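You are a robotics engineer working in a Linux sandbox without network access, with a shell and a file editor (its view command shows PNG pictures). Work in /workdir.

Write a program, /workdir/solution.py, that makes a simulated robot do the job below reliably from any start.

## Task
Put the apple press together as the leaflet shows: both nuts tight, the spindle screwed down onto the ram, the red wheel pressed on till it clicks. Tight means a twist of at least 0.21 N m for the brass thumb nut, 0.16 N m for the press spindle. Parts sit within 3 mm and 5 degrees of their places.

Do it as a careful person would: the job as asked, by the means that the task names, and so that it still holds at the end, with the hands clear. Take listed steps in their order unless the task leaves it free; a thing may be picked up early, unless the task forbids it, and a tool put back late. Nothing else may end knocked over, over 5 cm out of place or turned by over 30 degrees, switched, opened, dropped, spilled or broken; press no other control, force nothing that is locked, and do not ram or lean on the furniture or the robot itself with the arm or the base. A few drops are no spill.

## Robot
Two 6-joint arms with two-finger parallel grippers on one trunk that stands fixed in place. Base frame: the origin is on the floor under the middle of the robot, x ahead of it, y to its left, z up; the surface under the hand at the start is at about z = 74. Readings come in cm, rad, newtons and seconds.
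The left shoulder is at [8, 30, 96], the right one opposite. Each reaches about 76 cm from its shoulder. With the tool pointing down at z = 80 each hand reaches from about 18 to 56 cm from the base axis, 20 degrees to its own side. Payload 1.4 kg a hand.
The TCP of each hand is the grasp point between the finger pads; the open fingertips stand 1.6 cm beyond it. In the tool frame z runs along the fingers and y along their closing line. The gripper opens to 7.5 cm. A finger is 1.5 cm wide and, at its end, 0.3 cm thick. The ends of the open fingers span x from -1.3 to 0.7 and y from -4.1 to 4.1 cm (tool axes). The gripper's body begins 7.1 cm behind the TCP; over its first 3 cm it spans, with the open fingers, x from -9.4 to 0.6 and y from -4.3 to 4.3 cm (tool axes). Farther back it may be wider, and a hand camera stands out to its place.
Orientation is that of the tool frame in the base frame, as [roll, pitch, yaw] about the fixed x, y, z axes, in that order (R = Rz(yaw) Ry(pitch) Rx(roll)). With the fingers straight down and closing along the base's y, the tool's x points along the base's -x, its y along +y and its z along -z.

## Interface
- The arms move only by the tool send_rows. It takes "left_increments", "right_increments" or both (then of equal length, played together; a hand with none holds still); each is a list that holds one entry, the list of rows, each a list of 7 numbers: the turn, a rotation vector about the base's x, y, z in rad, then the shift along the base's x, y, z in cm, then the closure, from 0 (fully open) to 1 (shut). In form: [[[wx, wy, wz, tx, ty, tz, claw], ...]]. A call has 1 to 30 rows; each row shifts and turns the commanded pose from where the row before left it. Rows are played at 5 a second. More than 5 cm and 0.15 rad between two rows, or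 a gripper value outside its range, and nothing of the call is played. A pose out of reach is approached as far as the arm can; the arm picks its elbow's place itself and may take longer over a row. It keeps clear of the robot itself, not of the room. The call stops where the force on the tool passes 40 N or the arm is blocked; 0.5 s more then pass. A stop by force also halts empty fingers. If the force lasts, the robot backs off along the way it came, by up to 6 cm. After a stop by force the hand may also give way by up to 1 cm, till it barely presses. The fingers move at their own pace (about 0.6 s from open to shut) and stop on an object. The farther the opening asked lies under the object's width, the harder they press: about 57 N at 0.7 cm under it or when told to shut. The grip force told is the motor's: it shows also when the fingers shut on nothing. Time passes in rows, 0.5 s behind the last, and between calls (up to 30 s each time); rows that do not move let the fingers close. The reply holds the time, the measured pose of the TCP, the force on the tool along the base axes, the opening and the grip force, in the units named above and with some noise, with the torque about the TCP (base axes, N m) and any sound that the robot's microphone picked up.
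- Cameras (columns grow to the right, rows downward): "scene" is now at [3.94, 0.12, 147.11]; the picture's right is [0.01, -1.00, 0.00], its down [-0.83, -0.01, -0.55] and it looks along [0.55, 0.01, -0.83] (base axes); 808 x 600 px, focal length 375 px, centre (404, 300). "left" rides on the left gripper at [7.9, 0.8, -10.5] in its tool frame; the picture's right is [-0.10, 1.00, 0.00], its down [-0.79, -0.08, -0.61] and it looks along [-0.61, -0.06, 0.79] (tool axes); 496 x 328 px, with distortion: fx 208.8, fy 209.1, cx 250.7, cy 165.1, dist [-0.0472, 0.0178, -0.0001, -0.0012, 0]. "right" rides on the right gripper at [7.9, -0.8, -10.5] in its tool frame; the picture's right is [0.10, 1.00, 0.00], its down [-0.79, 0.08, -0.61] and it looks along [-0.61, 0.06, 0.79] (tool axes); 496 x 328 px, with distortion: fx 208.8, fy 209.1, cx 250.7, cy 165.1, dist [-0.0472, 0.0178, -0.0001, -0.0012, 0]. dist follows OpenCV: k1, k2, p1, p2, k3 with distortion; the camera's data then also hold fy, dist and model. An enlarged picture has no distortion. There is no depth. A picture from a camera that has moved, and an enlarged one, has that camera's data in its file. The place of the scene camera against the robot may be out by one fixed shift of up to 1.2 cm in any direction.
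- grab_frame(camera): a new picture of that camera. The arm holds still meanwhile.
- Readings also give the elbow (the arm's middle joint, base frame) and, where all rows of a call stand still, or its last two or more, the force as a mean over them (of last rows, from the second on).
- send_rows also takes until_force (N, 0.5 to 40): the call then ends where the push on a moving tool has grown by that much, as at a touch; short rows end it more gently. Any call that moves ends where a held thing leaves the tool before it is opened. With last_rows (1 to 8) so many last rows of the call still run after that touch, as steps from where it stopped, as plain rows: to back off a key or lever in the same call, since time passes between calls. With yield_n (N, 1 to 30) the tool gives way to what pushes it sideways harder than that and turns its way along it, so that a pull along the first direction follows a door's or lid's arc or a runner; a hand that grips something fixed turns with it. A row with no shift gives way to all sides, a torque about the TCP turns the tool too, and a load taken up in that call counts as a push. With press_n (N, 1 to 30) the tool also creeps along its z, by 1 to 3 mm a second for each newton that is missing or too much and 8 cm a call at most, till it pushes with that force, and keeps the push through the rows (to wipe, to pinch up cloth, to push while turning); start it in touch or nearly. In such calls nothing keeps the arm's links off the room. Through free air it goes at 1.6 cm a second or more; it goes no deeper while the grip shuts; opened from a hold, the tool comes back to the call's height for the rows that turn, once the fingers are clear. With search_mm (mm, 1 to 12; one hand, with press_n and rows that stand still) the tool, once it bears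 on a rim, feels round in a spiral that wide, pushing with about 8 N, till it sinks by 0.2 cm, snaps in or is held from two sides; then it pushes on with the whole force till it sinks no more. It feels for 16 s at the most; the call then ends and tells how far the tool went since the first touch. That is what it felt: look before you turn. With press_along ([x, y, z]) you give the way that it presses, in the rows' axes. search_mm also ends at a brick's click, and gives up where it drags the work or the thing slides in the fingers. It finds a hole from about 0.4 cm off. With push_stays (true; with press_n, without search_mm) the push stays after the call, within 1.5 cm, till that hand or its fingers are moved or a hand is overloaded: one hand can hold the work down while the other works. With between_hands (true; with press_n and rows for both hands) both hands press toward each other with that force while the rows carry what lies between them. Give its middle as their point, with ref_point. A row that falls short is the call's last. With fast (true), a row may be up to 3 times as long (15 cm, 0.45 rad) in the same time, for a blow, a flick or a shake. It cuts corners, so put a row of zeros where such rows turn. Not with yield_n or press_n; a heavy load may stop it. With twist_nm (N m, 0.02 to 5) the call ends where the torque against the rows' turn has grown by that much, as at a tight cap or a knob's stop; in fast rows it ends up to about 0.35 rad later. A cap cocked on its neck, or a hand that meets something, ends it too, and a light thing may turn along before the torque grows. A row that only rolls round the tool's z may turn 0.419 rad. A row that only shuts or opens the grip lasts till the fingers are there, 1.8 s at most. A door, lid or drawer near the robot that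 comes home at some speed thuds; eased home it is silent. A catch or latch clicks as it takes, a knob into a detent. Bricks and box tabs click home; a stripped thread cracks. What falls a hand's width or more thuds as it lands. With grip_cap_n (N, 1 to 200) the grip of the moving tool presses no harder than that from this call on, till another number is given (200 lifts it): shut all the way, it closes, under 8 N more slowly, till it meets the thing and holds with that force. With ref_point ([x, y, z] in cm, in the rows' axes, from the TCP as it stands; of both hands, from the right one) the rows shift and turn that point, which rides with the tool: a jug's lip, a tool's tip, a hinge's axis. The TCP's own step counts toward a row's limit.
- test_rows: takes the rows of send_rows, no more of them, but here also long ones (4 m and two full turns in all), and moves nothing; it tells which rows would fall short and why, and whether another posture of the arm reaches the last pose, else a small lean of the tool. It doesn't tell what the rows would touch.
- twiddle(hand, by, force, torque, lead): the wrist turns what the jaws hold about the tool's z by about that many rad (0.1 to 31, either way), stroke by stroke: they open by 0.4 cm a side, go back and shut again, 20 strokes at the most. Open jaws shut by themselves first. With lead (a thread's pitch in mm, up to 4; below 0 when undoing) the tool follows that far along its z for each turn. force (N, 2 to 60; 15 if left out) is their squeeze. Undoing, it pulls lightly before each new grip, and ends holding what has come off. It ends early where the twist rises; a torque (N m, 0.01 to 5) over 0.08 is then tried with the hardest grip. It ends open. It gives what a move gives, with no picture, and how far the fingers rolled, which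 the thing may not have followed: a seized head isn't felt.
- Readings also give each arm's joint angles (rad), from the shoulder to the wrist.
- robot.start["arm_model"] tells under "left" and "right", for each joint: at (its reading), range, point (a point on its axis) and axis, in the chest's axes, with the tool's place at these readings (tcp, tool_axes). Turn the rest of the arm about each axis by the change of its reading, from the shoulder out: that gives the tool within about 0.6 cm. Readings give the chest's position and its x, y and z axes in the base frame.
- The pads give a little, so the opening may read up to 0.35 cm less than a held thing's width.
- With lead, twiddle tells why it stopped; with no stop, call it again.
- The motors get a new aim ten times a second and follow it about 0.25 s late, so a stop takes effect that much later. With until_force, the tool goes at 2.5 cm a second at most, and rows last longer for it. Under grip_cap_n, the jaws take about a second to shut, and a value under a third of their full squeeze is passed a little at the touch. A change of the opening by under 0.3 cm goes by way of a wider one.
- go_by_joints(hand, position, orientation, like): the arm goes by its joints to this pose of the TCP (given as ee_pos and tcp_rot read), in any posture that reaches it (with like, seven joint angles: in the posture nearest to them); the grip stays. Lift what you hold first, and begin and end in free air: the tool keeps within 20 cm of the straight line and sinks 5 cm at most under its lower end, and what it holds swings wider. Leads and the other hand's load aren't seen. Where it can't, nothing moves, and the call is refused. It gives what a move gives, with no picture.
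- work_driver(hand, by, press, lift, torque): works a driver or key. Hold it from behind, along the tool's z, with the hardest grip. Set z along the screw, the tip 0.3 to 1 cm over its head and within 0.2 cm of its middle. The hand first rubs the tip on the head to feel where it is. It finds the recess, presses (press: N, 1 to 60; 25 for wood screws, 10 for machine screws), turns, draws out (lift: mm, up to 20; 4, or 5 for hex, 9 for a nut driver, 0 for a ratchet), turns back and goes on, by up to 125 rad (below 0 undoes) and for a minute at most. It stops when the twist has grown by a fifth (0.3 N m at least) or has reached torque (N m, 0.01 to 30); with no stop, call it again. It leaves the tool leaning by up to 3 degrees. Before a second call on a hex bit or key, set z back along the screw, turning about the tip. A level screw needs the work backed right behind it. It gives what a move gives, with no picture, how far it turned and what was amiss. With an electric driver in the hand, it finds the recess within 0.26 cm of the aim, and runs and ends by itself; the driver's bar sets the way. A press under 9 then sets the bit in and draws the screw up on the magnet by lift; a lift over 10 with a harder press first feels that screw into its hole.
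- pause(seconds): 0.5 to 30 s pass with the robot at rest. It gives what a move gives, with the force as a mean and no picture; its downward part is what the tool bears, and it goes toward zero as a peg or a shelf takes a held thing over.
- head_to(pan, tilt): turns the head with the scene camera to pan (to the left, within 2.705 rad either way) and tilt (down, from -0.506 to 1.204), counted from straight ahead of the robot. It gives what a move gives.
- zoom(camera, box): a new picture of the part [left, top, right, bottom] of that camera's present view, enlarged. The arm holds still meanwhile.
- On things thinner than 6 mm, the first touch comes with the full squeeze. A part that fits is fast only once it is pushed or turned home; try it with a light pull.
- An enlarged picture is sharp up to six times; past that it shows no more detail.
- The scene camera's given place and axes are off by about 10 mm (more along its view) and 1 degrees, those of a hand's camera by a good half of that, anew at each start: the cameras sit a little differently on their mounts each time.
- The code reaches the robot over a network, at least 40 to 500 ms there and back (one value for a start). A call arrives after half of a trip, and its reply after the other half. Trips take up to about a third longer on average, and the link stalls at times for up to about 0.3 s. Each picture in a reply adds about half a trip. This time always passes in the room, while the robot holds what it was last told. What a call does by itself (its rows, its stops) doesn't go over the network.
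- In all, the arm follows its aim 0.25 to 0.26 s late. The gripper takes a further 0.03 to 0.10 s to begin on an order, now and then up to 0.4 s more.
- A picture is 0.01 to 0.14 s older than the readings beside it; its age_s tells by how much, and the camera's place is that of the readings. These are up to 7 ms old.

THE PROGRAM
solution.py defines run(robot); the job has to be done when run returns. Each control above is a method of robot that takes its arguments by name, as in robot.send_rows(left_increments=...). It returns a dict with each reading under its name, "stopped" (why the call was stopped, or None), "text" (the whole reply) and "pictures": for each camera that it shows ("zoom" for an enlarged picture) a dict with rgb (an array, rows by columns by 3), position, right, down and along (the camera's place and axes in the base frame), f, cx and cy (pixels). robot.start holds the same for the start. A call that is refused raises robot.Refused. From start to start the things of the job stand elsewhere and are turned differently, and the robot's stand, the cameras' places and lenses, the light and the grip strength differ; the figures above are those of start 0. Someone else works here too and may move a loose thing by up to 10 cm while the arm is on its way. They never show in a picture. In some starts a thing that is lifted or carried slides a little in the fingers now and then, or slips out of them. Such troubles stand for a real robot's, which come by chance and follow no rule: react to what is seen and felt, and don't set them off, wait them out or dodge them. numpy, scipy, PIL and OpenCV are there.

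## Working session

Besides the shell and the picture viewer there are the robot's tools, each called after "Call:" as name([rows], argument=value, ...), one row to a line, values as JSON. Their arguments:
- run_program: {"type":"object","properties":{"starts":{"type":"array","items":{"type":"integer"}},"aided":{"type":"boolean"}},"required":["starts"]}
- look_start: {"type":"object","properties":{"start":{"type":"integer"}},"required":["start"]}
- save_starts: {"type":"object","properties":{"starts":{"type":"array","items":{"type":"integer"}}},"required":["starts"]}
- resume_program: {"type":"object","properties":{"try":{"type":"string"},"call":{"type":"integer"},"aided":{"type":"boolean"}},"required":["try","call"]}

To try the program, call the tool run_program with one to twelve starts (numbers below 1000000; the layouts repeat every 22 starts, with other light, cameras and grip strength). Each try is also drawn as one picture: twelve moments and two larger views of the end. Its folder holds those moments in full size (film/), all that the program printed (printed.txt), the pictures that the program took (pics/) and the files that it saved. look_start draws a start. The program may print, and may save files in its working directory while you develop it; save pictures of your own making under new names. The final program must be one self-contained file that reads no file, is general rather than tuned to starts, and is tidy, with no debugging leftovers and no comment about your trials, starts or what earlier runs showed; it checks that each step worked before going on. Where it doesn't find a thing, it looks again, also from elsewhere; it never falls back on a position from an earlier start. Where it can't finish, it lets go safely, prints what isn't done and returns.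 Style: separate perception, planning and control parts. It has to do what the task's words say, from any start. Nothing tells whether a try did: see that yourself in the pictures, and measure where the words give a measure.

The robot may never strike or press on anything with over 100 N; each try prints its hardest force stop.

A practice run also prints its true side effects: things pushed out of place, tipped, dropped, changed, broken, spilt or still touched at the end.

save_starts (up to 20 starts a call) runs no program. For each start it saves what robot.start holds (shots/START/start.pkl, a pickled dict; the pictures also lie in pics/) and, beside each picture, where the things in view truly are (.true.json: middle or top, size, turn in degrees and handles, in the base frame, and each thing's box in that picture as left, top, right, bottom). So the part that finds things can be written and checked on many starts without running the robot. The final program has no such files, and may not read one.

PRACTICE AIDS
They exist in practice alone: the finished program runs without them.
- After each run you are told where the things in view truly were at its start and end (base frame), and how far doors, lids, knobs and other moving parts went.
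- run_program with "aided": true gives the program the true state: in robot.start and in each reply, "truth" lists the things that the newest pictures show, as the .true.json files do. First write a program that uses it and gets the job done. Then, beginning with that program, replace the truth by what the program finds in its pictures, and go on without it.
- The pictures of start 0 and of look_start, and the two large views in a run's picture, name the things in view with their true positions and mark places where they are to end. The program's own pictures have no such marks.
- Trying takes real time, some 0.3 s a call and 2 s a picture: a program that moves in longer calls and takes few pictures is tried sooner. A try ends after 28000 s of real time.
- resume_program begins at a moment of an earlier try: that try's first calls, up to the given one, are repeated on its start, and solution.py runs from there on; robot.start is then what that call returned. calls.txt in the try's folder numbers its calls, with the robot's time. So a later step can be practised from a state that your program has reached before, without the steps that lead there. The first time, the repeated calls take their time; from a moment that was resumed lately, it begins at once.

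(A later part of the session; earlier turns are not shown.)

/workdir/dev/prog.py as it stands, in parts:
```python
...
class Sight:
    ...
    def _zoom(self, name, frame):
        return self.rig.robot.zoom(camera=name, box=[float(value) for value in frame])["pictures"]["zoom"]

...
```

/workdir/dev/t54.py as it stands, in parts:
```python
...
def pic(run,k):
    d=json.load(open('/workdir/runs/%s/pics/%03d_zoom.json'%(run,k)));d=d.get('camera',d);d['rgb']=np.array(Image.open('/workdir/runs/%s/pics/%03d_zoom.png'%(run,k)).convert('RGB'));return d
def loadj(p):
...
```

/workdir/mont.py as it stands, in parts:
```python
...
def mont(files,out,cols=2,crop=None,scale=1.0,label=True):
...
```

```bash
cd /workdir; cat src/70_arm.py src/85_moves.py
```

```text
# =============================================================================
# Control of the arms
# =============================================================================

FULL_WIDTH = 7.5
PINCH = np.array([0.1, 0, 0.95])


def line_between(a, b, shift=1.0, turn=0.08, about=(0, 0, 0)):
    """Poses from a (left out) to b, with a point of the tool on a straight line."""
    pivot = pose(about)
    step = step_between(a @ pivot, b @ pivot)
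    count = int(np.ceil(max(np.linalg.norm(step[:3]) / turn, np.linalg.norm(step[3:]) / shift, 1e-6)))
    return np.array([stepped(a @ pivot, step * (k + 1) / count) @ inv(pivot) for k in range(count)])


class Arm:
    """One arm: its readings, the estimate of where its hand truly is, and its moves."""

    ROW_TURN, ROW_SHIFT = 0.145, 4.8
    STIFFNESS = np.array([8000, 8000, 8000, 1000, 1000, 1000])
    FRICTION = DEG * np.array([0.3, 0.85, 0.5, 0.4, 0.38, 0.38])
    SHAKE = (1.1, -1, 0.9, -0.8, 0.7, -0.6, 0.5, -0.4, 0.3, 0, 0)

    def __init__(self, rig, name, start):
        self.rig, self.name, self.side = rig, name, 1 if name == "left" else -1
        self.chain = Chain(start["arm_model"][name], np.array(start["chest position"]))
        self.calibration = Calibration(self.chain)
        self.hand = Body(name + " hand", palm_solids(self.side))
        self.fingers = [Body("finger", finger_solids(sign), parent=self.hand) for sign in (-1, 1)]
        self.carriages = [Body("carriage", carriage_solids(sign, sign == self.side), parent=finger)
                          for sign, finger in zip((-1, 1), self.fingers)]
        self.command = self.read_pose(start)
        self.mount = inv(self.command) @ camera_pose(start["pictures"][name])
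        self.camera = Camera(name, start["pictures"][name], self.mount, self.hand)
        self.bias, self.bias_count = np.zeros(6), np.zeros(6)
        self.claw, self.held, self.grasp, self.hold_width, self.hold_seen = 0.0, None, None, 0.0, None
        self.read, self.slack = self.chain.inverse(self.command)[0], np.zeros(6)
        self.take(start)

    # -- state ----------------------------------------------------------------

    def read_pose(self, reply):
        return pose(reply[self.name + "_ee_pos"], Rotation.from_euler("xyz", reply[self.name + "_tcp_rot"]).as_matrix())

    def take(self, reply):
        self.width, self.joints = float(reply[self.name + "_width"]), list(reply[self.name + "_joint angles"])
        self.force, self.torque = np.array(reply[self.name + "_ft_force"]), np.array(reply[self.name + "_wrist_torque"])
        for sign, finger in zip((-1, 1), self.fingers):
            finger.local = pose(Y * sign * self.width / 2)
        self.take_pose(self.read_pose(reply))

    def take_pose(self, reading):
        read = self.chain.inverse(reading)[0]
        moved = np.linalg.norm(step_between(self.chain.forward(self.read), reading) * (10, 10, 10, 1, 1, 1))
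        if moved > 0.05:
            self.calibration.fade(min(0.12 + moved / 12, 1))
            self.slack = np.clip(self.slack + (read - self.read) / (0.17 * DEG), -1, 1)
        self.reading, self.read = reading, read
        self.slack = np.where(np.abs(self.lead) > 0.25 * DEG, np.sign(self.lead), self.slack)
        self.estimate()

    def estimate(self):
        self.hand.local = self.calibration.tool(self.read, self.slack)
        self.hand.cov = self.calibration.doubt(self.read, self.slack)

    @property
    def pose(self):
        return self.hand.pose

    @property
    def q(self):
        return self.calibration.angles(self.read, self.slack)

    @property
    def aim(self):
        return self.chain.inverse(self.command)[0]

    @property
    def lead(self):
        """How far each joint's aim is ahead of the middle of the band in which friction holds it."""
        return self.aim - self.read - self.resting(self.read)

    def bodies(self):
        shoulder, elbow, wrist, flange = self.calibration.links(self.q)[0]
        links = Body("links", [rod(shoulder, elbow, 6), rod(elbow, wrist, 5.5), rod(wrist, flange, 5)])
        return [self.hand, links] + self.fingers + self.carriages

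    def near_sight_line(self, eye, points):
        """Whether the arm may hide some points from an eye."""
        corners = [*self.calibration.links(self.q)[0], self.pose[:3, 3]]
        along = np.vstack([np.linspace(a, b, 5) for a, b in zip(corners, corners[1:])] + [self.camera.position])
        return np.linalg.norm(np.cross(along[:, None] - eye, unit(points - eye)), axis=-1).min() < 10

    def angles_for(self, poses):
        """Joint angles for poses near the present one, with all that is known of the errors here."""
        return self.calibration.inverse(poses)[0] - self.calibration.inverse(self.pose)[0] + self.q

    def slopes(self, q, point):
        """Turn of the tool and shift of one of its points for a unit turn of each joint."""
        q = q + self.calibration.state[Calibration.OFFSET]
        slopes = self.chain.jacobian(q)
        slopes[3:] += np.cross(slopes[:3].T, self.chain.forward(q)[:3, :3] @ point).T
        return slopes

    def yielding(self, q, force, point, torque=(0, 0, 0)):
        """How far the joints give way when a point of the tool exerts a force (N) and a torque (N cm)."""
        return self.slopes(q, point).T @ np.concatenate([torque, force]) / self.STIFFNESS

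    def resting(self, q):
        """The offset of the aim at which the joints bear the arm and its load with no help from friction."""
        if self.held is None:
            return self.bias
        middle = apply(inv(self.pose), self.held.bounds()[0])
        return self.bias + self.yielding(q, Z * WEIGHTS[self.held.kind], middle)

    # -- moves ----------------------------------------------------------------

    def rows_to(self, aims):
        """Rows that lead the command through the aims (joint angles), rounded as the robot rounds them."""
        rows, command = [], self.command
        for aim in aims:
            start = self.chain.inverse(command)[0]
            for count in itertools.count(1):
                poses = [command, *self.chain.forward(np.linspace(start, aim, count + 1)[1:])]
                steps = np.array([step_between(a, b) for a, b in zip(poses, poses[1:])])
                if np.linalg.norm(steps[:, :3], axis=1).max() < self.ROW_TURN \
                        and np.linalg.norm(steps[:, 3:], axis=1).max() < self.ROW_SHIFT:
                    break
            for target in poses[1:]:
                step = step_between(command, target)
                rows.append([*step[:3].round(4), *step[3:].round(2), self.claw])
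                command = stepped(command, np.array(rows[-1][:6]))
        return rows

    def aims_along(self, path):
        """Aims that run ahead of a path by as much as friction and load hold the joints back."""
        lead = np.clip(self.lead, -self.FRICTION, self.FRICTION)
        aims = []
        for before, after in zip([self.q, *path], path):
            lead = np.clip(lead + (after - before) * self.FRICTION / (0.08 * DEG), -self.FRICTION, self.FRICTION)
            aims.append(after + lead + self.resting(after))
        return aims

    def play(self, aims, **options):
        """Lead the command through some aims; gives the reason if that was stopped."""
        return self.rig.play({self: self.rows_to(aims)}, **options)

    def follow(self, path, **options):
        return self.play(self.aims_along(path), **options)

    def travel(self, path, width=None):
        """Follow a path through free air, and learn from where the joints come to rest."""
        last_leg = path[-1] - (path[-3] if len(path) > 2 else self.q)
        rows = self.rows_to(self.aims_along(path))
        if width is not None:
            self.claw = 1 - width / FULL_WIDTH
            rows.append([0] * 6 + [self.claw])
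        stopped = self.rig.play({self: rows})
        if not stopped and (self.held is None or WEIGHTS[self.held.kind] < 0.5):
            telling = np.abs(last_leg) > 0.6 * DEG
            self.bias_count += telling
            surprise = np.clip(self.lead - np.sign(last_leg) * self.FRICTION, -0.8 * DEG, 0.8 * DEG)
            self.bias = self.bias + telling * surprise / np.minimum(self.bias_count + 1, 8)
        return stopped

    def slide_to(self, target, shift=1.0):
        return self.follow(self.angles_for(line_between(self.pose, target, shift, about=PINCH)))

    def slide(self, offset, shift=1.0):
        return self.slide_to(shifted(self.pose, offset), shift)

    def rise(self, height):
        """Go straight up or, near the end of the arm's reach, by the shoulder alone."""
        if self.calibration.inverse(shifted(self.pose, height * Z))[1] > 0.1:
            return self.slide(height * Z, 0.7)
        change = np.eye(6)[1] * height / self.slopes(self.q, PINCH)[5, 1]
        return self.follow(self.q + np.outer(np.linspace(0, 1, int(height / 0.7) + 2)[1:], change))

    def relax(self):
        """Take all push out of the joints."""
        return self.play([self.read + self.resting(self.read)])

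    def error(self, target, point):
        """The turn, and the shift of a point of the tool, that are still wanting to a target."""
        return step_between(self.pose @ pose(point), target @ pose(point))

    def anchor(self):
        """Set the command anew, to where the arm stands, after a stop has left it unknown."""
        command = self.chain.forward(self.read + self.resting(self.read))
        try:
            reply = self.rig.robot.go_by_joints(hand=self.name, position=command[:3, 3].tolist(), like=self.joints,
                                                orientation=Rotation.from_matrix(command[:3, :3]).as_euler("xyz").tolist())
        except self.rig.robot.Refused:
            return
        self.command = self.read_pose(reply) if reply["stopped"] else command
        self.rig.take(reply)

    def shake_to(self, aim):
        """Shake the wrist less and less about an aim, so that friction leaves it near there."""
        return self.play([aim + DEG * np.array([0, 0, 0, 1, 1, 1]) * size for size in self.SHAKE])

    def settle_to(self, aim):
        """Rise a little and come down on an aim anew, shaking the other joints; small moves would stick and jump."""
        lead, lift = self.FRICTION * (0, 1, 1, 0, 0, 0), DEG * np.array([0, 0.65, 0.5, 0, 0, 0])
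        shake = DEG * np.array([0.5, 0, 0, 1, 1, 1])
        return self.play([aim + shake * size + lead * (1 if k > 2 else -1) - lift * ramp(k, 8, 2) for k, size in enumerate(self.SHAKE)])

    def set_width(self, width, **options):
        self.claw = float(np.clip(1 - width / FULL_WIDTH, 0, 1))
        return self.rig.play({self: [[0] * 6 + [self.claw]]}, **options)


class Rig:
    """The robot with its two arms."""

    def __init__(self, robot):
        self.robot = robot
        self.arms = self.left, self.right = [Arm(self, name, robot.start) for name in ("left", "right")]
        self.snapped = False

    def other(self, arm):
        return self.right if arm is self.left else self.left

    def take(self, reply):
        self.snapped |= any(line.startswith("heard") and ("snap" in line or "click" in line) for line in reply["text"].splitlines())
        for arm in self.arms:
            arm.take(reply)

    def play(self, rows, **options):
        """Play rows for one arm or both; gives the reason if they were stopped."""
        length = max(len(own) for own in rows.values())
        for first in range(0, length, 30):
            batch = {arm: np.array((own + [[0] * 6 + [arm.claw]] * length)[first:min(first + 30, length)], float)
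                     for arm, own in rows.items()}
            reply = self.robot.send_rows(**{arm.name + "_increments": [own.tolist()] for arm, own in batch.items()}, **options)
            for arm, own in batch.items():
                arm.command = arm.read_pose(reply) if reply["stopped"] else functools.reduce(stepped, own[:, :6], arm.command)
            self.take(reply)
            if reply["stopped"]:
                return reply["stopped"]
        return None


# =============================================================================
# Control: moves through free air, and getting to know the arms
# =============================================================================

class Mover:
    """Moves the arms along clear routes."""

    def __init__(self, sight):
        self.sight, self.rig, self.world = sight, sight.rig, sight.world

    @staticmethod
    def parking(arm):
        return np.array([arm.side * 1.3, 0, 1.3, 1.2, 0, 0])

    def space(self, arm, width=0.0):
        load = None if arm.held is None else part_outline(arm.held.kind).moved(arm.held.local)
        return Space(arm, self.world.obstacles(), max(width, arm.width), load, self.rig.other(arm))

    def clear_the_view(self):
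        """Raise both hands from where they start and swing them to the sides."""
        rows = {arm: arm.rows_to([arm.chain.inverse(shifted(arm.command, 9 * Z))[0], self.parking(arm)]) for arm in self.rig.arms}
        stopped = self.rig.play(rows)
        if stopped:
            raise Setback(f"the arms were stopped: {stopped}")

    def park(self, arm):
        if np.abs(arm.q - self.parking(arm)).max() > 0.1:
            self._travel(arm, self.parking(arm))

    def go(self, arm, target, width=None):
        """Go to a tool pose or to joint angles with the other arm out of the way; on the way, open to a width."""
        self.park(self.rig.other(arm))
        if np.ndim(target) == 2:
            target, margin = arm.calibration.inverse(target)
            if margin < -0.02:
                raise Setback(f"out of reach for the {arm.name} arm")
        self._travel(arm, target, width)

    def _travel(self, arm, goal, width=None):
        path = self.space(arm).route(arm.q, goal)
        if path is None:
            raise Setback(f"no clear way for the {arm.name} arm")
        stopped = arm.travel(path, width)
        if stopped:
            raise Setback(f"the {arm.name} arm was stopped: {stopped}")

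    def viewpoints(self, arm, point, distances, count):
        """Joint angles from which the hand camera looks at a point, as different from each other as may be."""
        bearing = np.arctan2(*(point - arm.chain.origin)[1::-1])
        tools = []
        for turn, lean, roll, distance in itertools.product((0, -25, 25, -50, 50), (20, 0, 35, 50), (0, -30, 30), distances):
            rotation = tool_rotation(bearing + turn * DEG, lean * DEG, roll * DEG) @ arm.camera.local[:3, :3]
            if rotation[2, 2] < -0.3:
                tools.append(pose(point - distance * rotation[:, 2], rotation) @ inv(arm.camera.local))
        qs, margins = arm.calibration.inverse(np.array(tools))
        qs = qs[margins > 0.12]
        qs = qs[self.space(arm).gaps(qs) > 2.9] if len(qs) else qs
        chosen = list(qs[:1])
        while 0 < len(chosen) < min(count, len(qs)):
            chosen.append(qs[np.linalg.norm(qs[:, None] - np.array(chosen), axis=-1).min(1).argmax()])
        return chosen

    def lookouts(self, spots, count):
        """Arms, their joint angles and the spots in view, such that the hand cameras see most of some spots."""
        options = []
        for arm in self.rig.arms:
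            tools = [pose((x, arm.side * y, TABLE_TOP + z), tool_rotation(-arm.side * turn * DEG, lean * DEG))
                     for x, y, z, turn, lean in itertools.product((40, 49, 58), (8, 18, 28, 38), (17, 26), (0, 30, 60, 85), (-5, 15, 35))]
            qs, margins = arm.calibration.inverse(np.array(tools))
            qs = qs[margins > 0.12]
            for q in qs[self.space(arm).gaps(qs) > 2.9]:
                camera = arm.calibration.forward(q) @ arm.camera.local
                x, y, depth = apply(inv(camera), spots).T
                seen = (np.abs(x) < 0.9 * depth) & (y > -0.65 * depth) & (y < 0.1 * depth) & (depth < 42)
                seen[seen] = self.sight.unhidden(camera[:3, 3], spots[seen])
                options.append((arm, q, seen))
        weights = np.ones(len(spots))
        for _ in range(count):
            arm, q, seen = options.pop(int(np.argmax([weights @ option[2] for option in options])))
            weights[seen] *= 0.25
            if seen.any():
                yield arm, q, spots[seen]

    def calibrate(self, arm):
        """Measure how the camera sits on the hand, then learn the arm's errors from views of the press."""
        self._measure_mount(arm)
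        press = self.world.one("press")
        good = 0
        for q in self.viewpoints(arm, press.position + 7 * Z, (30, 26, 36), 7):
            self.go(arm, q)
            landmarks = [part for part in self.world.parts if part.kind in ("press", "rack")]
            good += self.sight.fix(arm, [self.sight.hand_view(arm, corners_of(press), 2)], landmarks).good
            if good == 4:
                return
        if good < 2:
            raise Setback(f"the {arm.name} hand's camera does not find the press")

    def _measure_mount(self, arm):
        spots = [pose((x, arm.side * y, TABLE_TOP + z), tool_rotation(0, -12 * DEG))
                 for z in (13, 18) for x, y in ((30, 52), (36, 55), (34, 45), (38, 38))]
        qs, margins = arm.calibration.inverse(np.array(spots))
        for number, q in enumerate(qs[(margins > 0.05) & (self.space(arm).gaps(qs) > 2.9)]):
            self.go(arm, q, FULL_WIDTH)
            if number == 0:
                view = self.sight.hand_view(arm)
                arm.camera.balance(view, view.on_plane(view.size * grid((0.1, 0.9), (0.25, 0.6), 0.05)[:, :2], TABLE_TOP))
            if self.sight.fit_mount(arm):
                arm.set_width(3.0)
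                self.sight.fit_mount(arm)
                return
        raise Setback(f"the {arm.name} hand's camera does not find its fingers")
```

```bash
cd /workdir; grep -l -i "left the tool\|slipped\|thud" runs/*/log.txt runs/*/calls.txt 2>/dev/null; ls runs | tr '\n' ' '; echo; grep -n "PLAN wheel" runs/047_start3/log.txt; sed -n '925,975p' runs/048_start8/calls.txt | cut -c1-200; cat runs/048_start8/printed.txt | tail -5; ls runs/048_start8/film
```

```text
runs/048_start13/log.txt
runs/048_start8/log.txt
002_start0 003_start0 004_start0 005_start0 006_start0 007_start0 008_start0 009_start0 010_start0 011_start0 012_start0 013_start0 013_start1 014_start10 014_start2 014_start3 014_start4 014_start5 014_start6 014_start7 014_start8 014_start9 015_start11 015_start12 015_start13 015_start14 015_start15 015_start16 015_start17 015_start18 015_start19 016_start0 016_start7 017_start0 018_start0 019_start0 020_start0 021_start0 022_start0 023_start0 024_start0 025_start0 026_start0 027_start0 028_start0 029_start0 030_start0 031_start0 032_start0 033_start0 034_start0 035_start0 036_start0 037_start0 038_start0 039_start0 040_start0 041_start0 042_start0 043_start0 044_start0 045_start0 045_start1 045_start2 045_start3 045_start4 045_start5 045_start6 045_start7 046_start13 046_start3 046_start4 046_start6 047_start1 047_start13 047_start3 047_start8 048_start0 048_start13 048_start4 048_start8 
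575:PLAN wheel right w 3.18 lean -54 pinch [0. 0. 2.] early 0.0 -0.8/-0.1 from [ 75.2 -48.2  74. ] to [52.1 -9.8 99.1] seat
925 1596.7 s zoom
926 1596.8 s zoom
927 1596.9 s zoom
928 1597.0 s zoom
929 1597.1 s zoom
930 1610.9 s send_rows
931 1611.6 s go_by_joints
932 1611.7 s zoom
933 1611.8 s zoom
934 1613.2 s send_rows
935 1613.3 s zoom
936 1613.4 s zoom
937 1615.4 s send_rows
938 1616.3 s send_rows
939 1618.1 s send_rows
940 1622.0 s send_rows
941 1622.8 s go_by_joints
942 1623.5 s go_by_joints
943 1628.1 s send_rows
944 1628.2 s zoom
945 1628.3 s zoom
946 1628.5 s zoom
947 1628.6 s zoom
948 1628.7 s zoom
949 1628.8 s zoom
950 1635.7 s send_rows
951 1635.8 s zoom
952 1635.9 s zoom
953 1641.2 s send_rows
954 1647.0 s send_rows
955 1647.0 s zoom
956 1647.2 s zoom
957 1653.5 s send_rows
958 1660.1 s send_rows
959 1661.1 s send_rows
960 1661.2 s zoom
961 1661.4 s zoom
962 1669.2 s send_rows
963 1674.2 s send_rows
964 1674.3 s zoom
965 1674.5 s zoom
966 1680.8 s send_rows
967 1687.4 s send_rows
968 1688.4 s send_rows
969 1688.5 s zoom
970 1688.7 s zoom
971 1690.8 s go_by_joints
972 1691.6 s go_by_joints
973 1698.2 s send_rows
974 1699.0 s send_rows
975 1699.1 s zoom
00_0s.png
01_54s.png
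02_111s.png
03_178s.png
04_279s.png
05_391s.png
06_605s.png
07_792s.png
08_990s.png
09_1227s.png
10_1435s.png
11_1737s.png
```

```bash
cd /workdir; cat dev/t64.py | head -20; cat mont.py; cat ov.py; ls runs/048_start8 | tail -30 | tr '\n' ' '
```

```text
from t54 import *
import glob,re
def zooms(run):
    ks=sorted(int(os.path.basename(f).split('_')[0]) for f in glob.glob('/workdir/runs/%s/pics/*_zoom.json'%run))
    cs=[int(l.split()[0]) for l in open('/workdir/runs/%s/calls.txt'%run) if l.split()[-1]=='zoom']
    return dict(zip(cs,ks))
TOP=[box(WOOD,(-0.495,0.495),(-1.18,1.18),(STAVE_LENGTH-0.06,STAVE_LENGTH-0.02),bevel=0.12)]
if __name__=='__main__':
 for run in ('047_start1','047_start3','047_start8','047_start13'):
  log=open('/workdir/runs/%s/log.txt'%run).read();Zs=zooms(run)
  for s in range(1,18):
    L=log.split('== STEP %d '%s)[1].split('== STEP')[0]
    if 'INSPECT stave' not in L.splitlines()[-1]: continue
    j=loadj(run+'/s%02d.pkl'%(s+1));n=j.rig.robot
    pl=[l for l in L.splitlines() if l.startswith('PLAN stave')][0]
    if pl.endswith('table'): continue
    arm=j.rig.left if pl.split()[2]=='left' else j.rig.right
    to=np.array(pl.split('to [')[1].split(']')[0].split(),float)
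    seat=min(j.seats,key=lambda s:np.linalg.norm(s.where[:3,3]-to));p=seat.part
    vs=[View(pic(run,Zs[n-1]),arm.camera),View(pic(run,Zs[n]),j.sight.head)]
import sys, cv2, numpy as np
def mont(files,out,cols=2,crop=None,scale=1.0,label=True):
    ims=[]
    for f in files:
        im=cv2.imread(f) if isinstance(f,str) else f.copy()
        if crop: im=im[crop[1]:crop[3],crop[0]:crop[2]]
        if scale!=1: im=cv2.resize(im,None,fx=scale,fy=scale,interpolation=cv2.INTER_CUBIC if scale>1 else cv2.INTER_AREA)
        im=np.ascontiguousarray(im)
        if label and isinstance(f,str): cv2.putText(im,'/'.join(f.split('/')[-3:]).replace('/pics','').replace('.png',''),(3,14),0,0.45,(0,255,255),1)
        ims.append(im)
    h=max(i.shape[0] for i in ims); w=max(i.shape[1] for i in ims)
    rows=(len(ims)+cols-1)//cols
    M=np.zeros((h*rows,w*cols,3),np.uint8)
    for k,i in enumerate(ims):
        M[k//cols*h:k//cols*h+i.shape[0],k%cols*w:k%cols*w+i.shape[1]]=i
    cv2.imwrite(out,M)
if __name__=='__main__':
    mont(sys.argv[4:],sys.argv[1],int(sys.argv[2]),scale=float(sys.argv[3]))
import sys,glob,cv2
from mont import mont
r,_,s=sys.argv[1].partition('/')
d=sorted(glob.glob('/workdir/runs/%03d_start%s'%(int(r),s or '*')))[0]
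fs=sorted(glob.glob(d+'/ov_*.jpg'),key=lambda f:int(f.split('_')[-1][:-4]))
if len(sys.argv)>2:
    ids=[]
    for a in sys.argv[2:]:
        if ':' in a: lo,hi=a.split(':');ids+=list(range(len(fs)))[int(lo or 0):int(hi) if hi else None]
        else: ids.append(int(a))
    fs=[fs[i] for i in ids]
ims=[cv2.imread(f) for f in fs];ims=[cv2.resize(i,(437,324),interpolation=cv2.INTER_AREA) if i.shape[0]>400 and len(ims)>4 else i for i in ims]
mont(ims,'/workdir/v/a.png',3 if len(ims)>4 else 2)
s04.pkl s05.pkl s06.pkl s07.pkl s08.pkl s09.pkl s10.pkl s11.pkl s12.pkl s13.pkl s14.pkl s15.pkl s16.pkl s17.pkl s18.pkl s19.pkl s20.pkl s21.pkl s22.pkl s23.pkl s24.pkl s25.pkl s26.pkl s27.pkl s28.pkl s29.pkl s30.pkl s31.pkl s32.pkl solution.py 
```

```bash
cd /workdir/dev; cat > zp.py <<'EOF'
import sys,glob,os,cv2
sys.path.insert(0,'/workdir');from mont import mont
def zooms(run):
    ks=sorted(int(os.path.basename(f).split('_')[0]) for f in glob.glob('/workdir/runs/%s/pics/*_zoom.json'%run))
    cs=[int(l.split()[0]) for l in open('/workdir/runs/%s/calls.txt'%run) if l.split()[-1]=='zoom']
    return dict(zip(cs,ks))
if __name__=='__main__':
    run=sys.argv[1];Z=zooms(run);ims=[]
    for a in sys.argv[2:]:
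        lo,_,hi=a.partition(':')
        for c in range(int(lo),int(hi or lo)+1):
            if c in Z:
                im=cv2.imread('/workdir/runs/%s/pics/%03d_zoom.png'%(run,Z[c]));s=min(437/im.shape[1],330/im.shape[0]);im=cv2.resize(im,None,fx=s,fy=s,interpolation=cv2.INTER_AREA)
                cv2.putText(im,'%d/%d'%(c,Z[c]),(3,14),0,0.5,(0,255,255),1);ims.append(im)
    mont(ims,'/workdir/v/a.png',3)
EOF
python3 zp.py 048_start8 912:917 935:936 944:949
```

```text
(no output)
```

View /workdir/v/a.png

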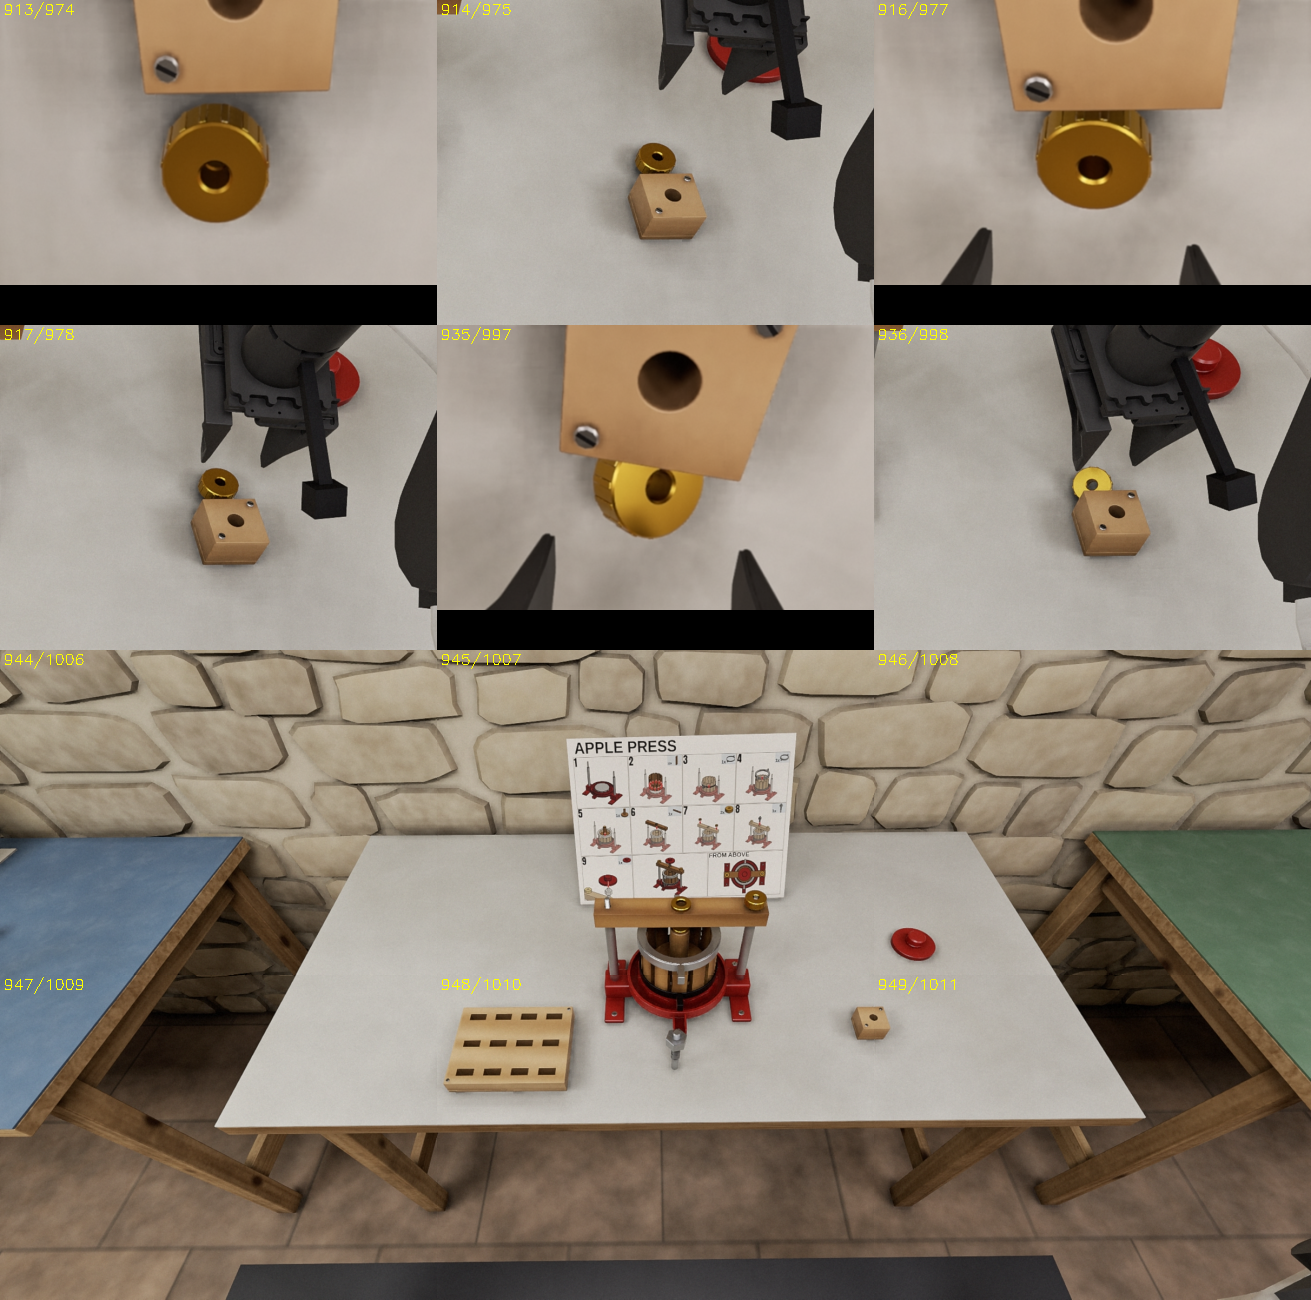

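```bash
cd /workdir; cat src/57_search.py src/77_survey.py src/75_sight.py
```

```text
# =============================================================================
# Perception: finding things anywhere on the table
# =============================================================================

def grid(xs, ys, step, height=TABLE_TOP):
    x, y = np.meshgrid(np.arange(xs[0], xs[1] + 1e-6, step), np.arange(ys[0], ys[1] + 1e-6, step))
    return np.column_stack([x.ravel(), y.ravel(), np.full(x.size, height)])


def disc(radius):
    return cv2.getStructuringElement(cv2.MORPH_ELLIPSE, (2 * radius + 1, 2 * radius + 1))


@functools.lru_cache(maxsize=None)
def marks_of(kind):
    """Points on a thing and the material that a picture from above shows at each."""
    if kind == "leaflet":
        return apply(LEAFLET_LEAN, [(0, y, z) for y, z in LEAFLET_REDS]), np.full(len(LEAFLET_REDS), RED)
    bodies = [Body(kind, SHAPES[kind])] + [Body("stave", SHAPES["stave"], pose(slot)) for slot in RACK_SLOTS if kind == "rack"]
    middle, reach = bodies[0].bounds()
    random = np.random.default_rng(0)
    points, materials = [], []
    for eye in middle + circle(40, 6) + 55 * Z:
        aims = middle + reach * random.uniform(-1, 1, (300, 3))
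        if "hoop" in kind:
            aims[:20] = [random.uniform(lug.low, lug.high) for lug in SHAPES[kind][1:3] * 10]
        rays = unit(aims - eye)
        depth, material = cast(bodies, eye, rays)[:2]
        chosen = np.isfinite(depth) & ((material == RED) | (kind != "press"))
        points.append(eye + rays[chosen] * (depth[chosen, None] + 0.1))
        materials.append(material[chosen])
    order = random.permutation(sum(map(len, points)))[:160]
    return np.vstack(points)[order], np.concatenate(materials)[order]


class Clues:
    """What a view shows of each material that the known bodies don't account for."""

    STEP = 2

    def __init__(self, view):
        self.view = view
        size = tuple(int(n) for n in view.size // self.STEP)
        smooth = cv2.GaussianBlur(view.image.mean(2), (0, 0), 1.1)
        slope = np.hypot(cv2.Sobel(smooth, cv2.CV_32F, 1, 0), cv2.Sobel(smooth, cv2.CV_32F, 0, 1)) / 8
        busy = cv2.resize(ramp(slope, 0.011, 0.022), size, interpolation=cv2.INTER_AREA)
        busy = cv2.morphologyEx(cv2.dilate(busy, disc(1)), cv2.MORPH_CLOSE, disc(3))
        colours = cv2.resize(view.image, size, interpolation=cv2.INTER_AREA)
        self.odds = material_odds(colours)
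        self.odds[ROOM] = self.odds[ROBOT] = 1
        self.grey = self.odds[TABLE].copy()
        self.odds[TABLE] *= (1 - busy) * ramp(np.ptp(colours, axis=2), 0.12, 0.07) * ramp(colours.mean(2), 0.35, 0.5)
        self.shown = self.odds[:BLACK + 1].copy()
        self.shown[STEEL] *= np.maximum(busy, ramp(colours.mean(2), 0.6, 0.5))
        self.depth = np.full(size[::-1], np.inf)
        self.table = self._table_outline()
        self.known = np.where(self.table, TABLE, ROOM)
        self.gains = None

    def _table_outline(self):
        plain = cv2.morphologyEx((self.odds[TABLE] > 0.6).astype(np.uint8), cv2.MORPH_OPEN, disc(4))
        count, labels, sizes, _ = cv2.connectedComponentsWithStats(plain)
        points = grid((38, 80), (-50, 50), 1.5)
        votes = np.bincount(labels[self._cells(points[self.view.shows(points)])[0]], minlength=count)
        votes[0] = 0
        outline = np.zeros_like(plain)
        if votes.any():
            table = np.isin(labels, np.flatnonzero(votes > 0.03 * votes.max()))
            cv2.fillConvexPoly(outline, cv2.convexHull(cv2.findNonZero(table.astype(np.uint8))), 1)
        return outline > 0

    def _cells(self, points):
        pixels, depth = self.view.project(points)
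        cells = np.clip((pixels + 0.5) / self.STEP, 0, np.array(self.depth.shape[::-1]) - 1).astype(int)
        return (cells[..., 1], cells[..., 0]), np.where(np.all(np.abs(pixels + 0.5 - (cells + 0.5) * self.STEP) < 2, -1), depth, np.inf)

    def explain(self, bodies):
        eye, along = self.view.camera.position, self.view.camera.pose[:3, 2]
        for body in bodies:
            (rows, columns), _ = self._cells(corners_of(body))
            window = np.s_[rows.min():rows.max() + 1, columns.min():columns.max() + 1]
            rows, columns = np.mgrid[window]
            rays = self.view.rays((np.column_stack([columns.ravel(), rows.ravel()]) + 0.5) * self.STEP - 0.5)
            depth, material = cast([body], eye, rays)[:2]
            depth = (depth * np.abs(rays @ along)).reshape(rows.shape)
            self.known[window] = np.where(depth < self.depth[window], material.reshape(rows.shape), self.known[window])
            self.depth[window] = np.minimum(depth, self.depth[window])
        self.gains = None

    def gain(self, points, materials):
        """From 1, where a point would explain something new, to -1, where the picture speaks against it."""
        if self.gains is None:
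            explained = np.max([cv2.dilate((self.known == m).astype(np.uint8), disc(3)) * odds for m, odds in enumerate(self.odds)], 0)
            standing = np.isfinite(self.depth).astype(np.uint8)
            explained = np.maximum(explained, (cv2.dilate(standing, disc(6)) - standing) * self.grey)
            self.gains = self.shown * (1 - explained) - 0.8 * (1 - self.shown)
        cells, depth = self._cells(points)
        return np.where((depth > 3) & (depth < self.depth[cells] + 0.3), self.gains[(materials, *cells)], 0)

    def on_table(self, points):
        """Whether some points lie on the table, with nothing unknown on them."""
        cells, depth = self._cells(points)
        plain = (self.odds[TABLE][cells] > 0.5) | (cv2.dilate(np.isfinite(self.depth).astype(np.uint8), disc(6))[cells] > 0)
        return np.isfinite(depth) & self.table[cells] & plain


def likely_poses(clues, kind, rest, places, count):
    """The places and yaws at which a thing, resting in some way, explains the most, with their scores."""
    points, materials = marks_of(kind)
    points = apply(rest, points)
    period = PERIODS[kind] if rest[2, 2] > 0.99 else 2 * np.pi
    size = np.linalg.norm(points[:, :2], axis=1).max()
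    yaws = np.arange(0, max(period, 1e-6), np.clip(0.9 / size, 3 * DEG, 30 * DEG))

    def scores(spots, turns, chosen):
        turned_points = np.einsum("nij,pj->npi", rot(np.outer(yaws, Z)), points[chosen]).astype(np.float32)
        where = places[spots, None].astype(np.float32) + turned_points[turns]
        return sum(clue.gain(where, materials[chosen]).mean(1) for clue in clues)

    spots, turns = (index.ravel() for index in np.mgrid[:len(places), :len(yaws)])
    for used, kept in ((4, 40000), (16, 2000), (160, 2000)):
        score = scores(spots, turns, slice(used))
        best = np.argsort(-score)[:kept]
        spots, turns, score = spots[best], turns[best], score[best]
    found = []
    while len(found) < count and len(score) and score[0] > 0.08:
        found.append((score[0], upright(*places[spots[0]], yaws[turns[0]]) @ rest))
        apart = (np.linalg.norm(places[spots] - places[spots[0]], axis=1) > max(1.2, 0.3 * size)) \
            | (np.abs(wrap(yaws[turns] - yaws[turns[0]], max(period, 1e-6))) > 25 * DEG)
        spots, turns, score = spots[apart], turns[apart], score[apart]
    return found


def resting_spread(part, shift, turn):
    """Covariance of a thing that can only slide and turn on what it stands on."""
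    if part.askew:
        return spread(max(turn, 2), max(shift, 0.2))
    is_round = not PERIODS[part.kind] and tilt_of(part.pose) < 0.1
    return spread((0.05, 0.05, 0 if is_round else turn), (shift, shift, 0.01))


def find(kind, clues, bodies, places, rests=(np.eye(4),), count=4):
    """The best fitting thing of a kind that the clues hold, or None."""
    guesses = sorted((guess for rest in rests for guess in likely_poses(clues, kind, rest, places, count)), key=lambda g: -g[0])
    best, best_merit = None, 0
    for score, where in guesses[:2 * count]:
        if score < 0.45 * guesses[0][0] or best_merit > 1.25 * score + 0.5:
            break
        part = Part(kind, where)
        part.cov = resting_spread(part, 0.5, 12 if kind == "spindle" else 7)
        fit = Fit([clue.view for clue in clues], [part], bodies + [part], [part], passes=2)
        points, materials = marks_of(kind)
        score = sum(clue.gain(apply(part.pose, points), materials).mean() for clue in clues)
        part.merit = score + fit.support[part]
        if score > 0.12 and fit.support[part] > 0.55 and fit.seen[part] > 12 and part.merit > best_merit:
            best, best_merit = part, part.merit
    return best


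# =============================================================================
# Perception: the survey of the table
# =============================================================================

KIT = ("beam", "ram", "wheel", "black hoop", "flanged hoop", "nut", "nut", "spindle") + ("stave",) * 12


class Survey:
    """Finds the things on the table and keeps the world model up to date."""

    def __init__(self, sight):
        self.sight, self.world = sight, sight.world

    def missing(self):
        kinds = list(KIT)
        for part in self.world.parts:
            if part.kind in kinds:
                kinds.remove(part.kind)
        return kinds

    def clues_in(self, view):
        clues = Clues(view)
        clues.explain([body for body in self.sight.bodies() if body is not self.world.table])
        return clues

    # -- the first look -------------------------------------------------------

    def first(self, view):
        """Find all that a panorama shows; this also fixes the head camera against the table."""
        self.world.parts = []
        clues = Clues(view)
        press = self._find_fixture(clues, "press", grid((30, 75), (-35, 35), 1.0), spread((0.02, 0.02, 4), (1.5, 1.5, 0.01)))
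        self._find_fixture(clues, "leaflet", grid((press.position[0] + 8, 100), (-40, 40), 0.7), spread((0, 1.5, 3), (0.8, 0.8, 0.1)))
        self._find_fixture(clues, "rack", grid((18, 75), (-60, 60), 0.8), spread((0.02, 0.02, 4), (1, 1, 0.01)))
        for kind in ("beam", "ram", "block", "wheel", "black hoop", "flanged hoop", "nut", "nut", "spindle"):
            self._add(find(kind, [clues], self.sight.bodies(), self.world.places()), [clues])
        self._refit_all(view)
        for stave in self.world.all("stave"):
            stave.attach(None)
        points = grid((14, 84), (-75, 75), 1.0)
        self.world.floor = points[clues.on_table(points)]

    def _find_fixture(self, clues, kind, places, cov):
        guesses = likely_poses([clues], kind, np.eye(4), places, 1)
        if not guesses:
            raise Setback(f"the {kind} is not to be seen")
        part, head = Part(kind, guesses[0][1], cov=cov), self.sight.head
        staves = [Part("stave", part.pose @ pose(slot)) for slot in RACK_SLOTS if kind == "rack"]
        for stave in staves:
            stave.attach(part)
        self.world.parts += [part] + staves
        targets, free = [part] + staves, [part]
        if kind == "press":
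            head.cov, free = spread((1, 1, 0), (0, 0, 1.5)), [part, head]
        elif kind == "rack":
            press = self.world.one("press")
            press.cov, targets, free = resting_spread(press, 0.5, 0.3), targets + [press], [part, head, press]
        fit = Fit([clues.view], targets, self.sight.bodies(), free, passes=4)
        if head in free:
            head.cov = fit.covariance(head)
        if fit.support[part] < 0.5 and kind != "leaflet":
            raise Setback(f"the {kind} is not clearly seen")
        clues.explain([part] + staves)
        return part

    def _refit_all(self, view):
        head, bodies = self.sight.head, self.sight.bodies()
        targets = [part for part in self.world.parts if part.kind != "leaflet"]
        free = [part for part in targets if part.parent is None]
        for last in (False, True):
            for part in free:
                part.cov = resting_spread(part, 1, 2)
            head.cov = spread((1, 1, 0), (0, 0, 1.5))
            fit = Fit([view], targets, bodies, [head] + free, passes=2, seek=False)
            weak = [part for part in free if fit.support[part] < 0.9]
            if last or not weak:
                break
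            for part in weak:
                part.cov = resting_spread(part, 0.5, 4)
                Fit([view], [target for target in targets if part in target.lineage()], bodies, [part], passes=2)

    # -- keeping up to date ---------------------------------------------------

    def _still_there(self, part, view):
        """Fit a part anew; False if the view shows that it has gone. A part that is mostly hidden is left as it was."""
        if part.kind == "stave" and not part.askew and tilt_of(part.pose) < 0.1:
            part.cov = spread(1.2, (0.05, 0.05, 0.02))
        else:
            part.cov = spread((0.3, 0.3, 1), (0.1, 0.1, 0.02)) if part.fitted else resting_spread(part, 0.3, 2)
        ends = part.ends() if part.fitted else []
        fit = Fit([view], [part, *ends], self.sight.bodies(), [part], passes=2)
        in_view = self._in_view(part, view)
        (fit.support[part]<.8 or in_view<.5 or not fit.bears_out(ends, 0.85)) and print('  there?',part.kind,part.position.round(1),['%.2f/%d'%(fit.support[b],fit.expected[b]) for b in [part,*ends]],'vis %.2f'%in_view)
        telling = fit.expected[part] > 18 and in_view > 0.3
        if not telling or fit.support[part] < 0.7 or part.kind == "stave":
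            fit.undo()
        return fit.bears_out(ends, 0.7) and (not telling or fit.support[part] > (0.4 if part.fitted else 0.55))

    def undisturbed(self):
        """A glance at the loose things on the table: whether those that the arms leave in view have stayed put."""
        eye = self.sight.head.position
        loose = [part for part in self.world.loose() if part.kind != "stave"
                 and not any(arm.near_sight_line(eye, corners_of(part)) for arm in self.sight.rig.arms)]
        view = self.sight.head_view(np.vstack([corners_of(part) for part in loose])) if loose else None
        return all(self._still_there(part, view) for part in loose)

    def refresh(self, doubtful, likely):
        """With the arms out of view: drop the doubtful parts that have gone, and look for all that is missing."""
        view = self.sight.panorama()
        for part in [part for part in doubtful if not self._still_there(part, view)]:
            self.world.parts.remove(part)
        if self.missing():
            self.search([self.clues_in(view)], likely)

    def search(self, clues, likely=()):
        """Look for the missing parts: in some likely places (kind and pose) and in the rack, then all over the table."""
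        for kind in self.missing():
            wheres = self.world.vacant(kind, [where for its_kind, where in likely if its_kind == kind])
            part = self._find_at(kind, clues, wheres + (self.world.free_slots() if kind == "stave" else []))
            part = part or self._find_anywhere(kind, clues)
            print('  search',kind,part and (part.position.round(1),round(tilt_of(part.pose)/DEG),part.merit,part.askew))
            self._add(part, clues)

    def _find_at(self, kind, clues, wheres):
        """A part that stands in one of some places, perhaps too high or leaning."""
        found = []
        for where, rise in itertools.product(wheres, (0, 1, 2) if kind == "stave" else (0,)):
            part = Part(kind, shifted(where, rise * Z), cov=spread((2.5, 2.5, 3), (0.15, 0.15, 0.7)))
            telling = [part, *part.ends()]
            fit = Fit([clue.view for clue in clues], telling, self.sight.bodies() + [part], [part], passes=2)
            part.merit = 0.5 + np.mean([fit.support[body] for body in telling])
            part.found_near(where)
            if fit.bears_out(telling, 0.7) and fit.seen[part] > 18:
                found.append(part)
        return max(found, key=lambda part: part.merit, default=None)

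    def _find_anywhere(self, kind, clues):
        """A part that stands upright or, if that fits clearly better and lies in full view, a fallen one."""
        part = find(kind, clues, self.sight.bodies(), self.world.places())
        if part is None or part.merit < 1.4:
            fallen = find(kind, clues, self.sight.bodies(), self.world.places(), FALLEN[kind])
            if fallen and fallen.merit > max(1.3, part.merit + 0.15 if part else 0) and self._in_view(fallen, clues[0].view) > 0.7:
                return fallen
        return part

    def _in_view(self, part, view):
        """The share of a part that no other standing body hides."""
        return np.mean(self.sight.unhidden(view.camera.position, apply(part.pose, part_outline(part.kind).points), part))

    def _add(self, part, clues):
        if part is not None:
            self.world.parts.append(part)
            for clue in clues:
                clue.explain([part])

    def hidden_spots(self):
        """Points just above the table that the head camera cannot see."""
        points = self.world.floor[::3] + 0.8 * Z
        points = points[clearance(self.world.obstacles(), points[:, None], 1.0) > 0]
        return points[~self.sight.unhidden(self.sight.head.position, points)]


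# =============================================================================
# Perception: looking with the cameras
# =============================================================================

class Sight:
    """Takes pictures and fits the world model to them."""

    def __init__(self, rig, world):
        self.rig, self.world = rig, world
        self.head = None

    def bodies(self):
        return [self.world.table] + self.world.parts + [body for arm in self.rig.arms for body in arm.bodies()]

    def unhidden(self, eye, points, *except_for):
        """Which of some points no standing body hides from an eye."""
        return cast(self.world.obstacles(*except_for), eye, unit(points - eye))[0] > np.linalg.norm(points - eye, axis=1)

    def _zoom(self, name, frame):
        return self.rig.robot.zoom(camera=name, box=[float(value) for value in frame])["pictures"]["zoom"]

    def aim_head(self, pan, tilt):
        """Turn the head; gives a first panorama from there."""
        self.rig.take(self.rig.robot.head_to(pan=pan, tilt=tilt))
        self.head = Camera("scene", self.rig.robot.start["pictures"]["scene"], np.eye(4))
        return self.panorama(first=True)

    def panorama(self, first=False):
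        """The whole table, put together from six enlarged pictures of the head camera."""
        tile = self.head.size / 3
        tiles = [[self._zoom("scene", [*corner, *(corner + tile)]) for corner in tile * [(k, row) for k in range(3)]]
                 for row in (0.4, 1.4)]
        view = View(dict(tiles[0][0], rgb=np.vstack([np.hstack([t["rgb"] for t in row]) for row in tiles])), self.head)
        if first:
            self.head.local = camera_pose(tiles[0][0])
            self.head.balance(view, grid((38, 80), (-50, 50), 1.5))
        return view

    def head_view(self, points, border=1.0):
        return View(self._zoom("scene", self.head.frame_round(points, border, 6)), self.head)

    def hand_view(self, arm, points=None, border=1.0):
        frame = [0, 0, *arm.camera.size] if points is None else arm.camera.frame_round(points, border, 4)
        picture = self._zoom(arm.name, frame)
        reading = camera_pose(picture) @ inv(arm.mount)
        if np.linalg.norm(reading[:3, 3] - arm.reading[:3, 3]) > 0.07:
            arm.take_pose(reading)
        return View(picture, arm.camera)

    def fit_mount(self, arm):
        """Find where the camera truly sits on the hand, from the outlines of the fingers."""
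        tips = [apply(finger.pose, [(0.7, 0, 1.5), (0.9, 0, -4)]) for finger in arm.fingers]
        view = self.hand_view(arm, np.vstack(tips), 1.5)
        fit = Fit([view], arm.fingers, self.bodies(), [arm.camera], passes=4)
        good = min(fit.support.values()) > 0.5
        if good:
            arm.camera.cov = fit.covariance(arm.camera) + spread(0.15, 0.03)
        else:
            fit.undo()
        return good

    def fix(self, arm, views, landmarks, loose=(), before=None, ends=(), needed=0.5):
        """Fit the hand's pose and the loose things to the views; keeps the result only if the pictures bear it out."""
        fit = Fit(views, [*landmarks, *loose, *ends], self.bodies(), [arm.hand, *loose])
        in_view = [body for body in landmarks if fit.expected[body] > 60 or not loose]
        fit.good = all(fit.support[body] > needed and fit.seen[body] > 12 for body in loose) and fit.bears_out(ends, needed) \
            and (not in_view or any(fit.support[body] > needed and fit.seen[body] > 30 for body in in_view))
        if not fit.good:
            fit.undo()
            return fit
        if before:
            fit.recall(*before)
        for body in loose:
            body.cov = fit.covariance(body) + spread(0.1, 0.02)
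        arm.calibration.learn(arm.read, arm.slack, arm.pose, fit.covariance(arm.hand))
        arm.estimate()
        return fit
```

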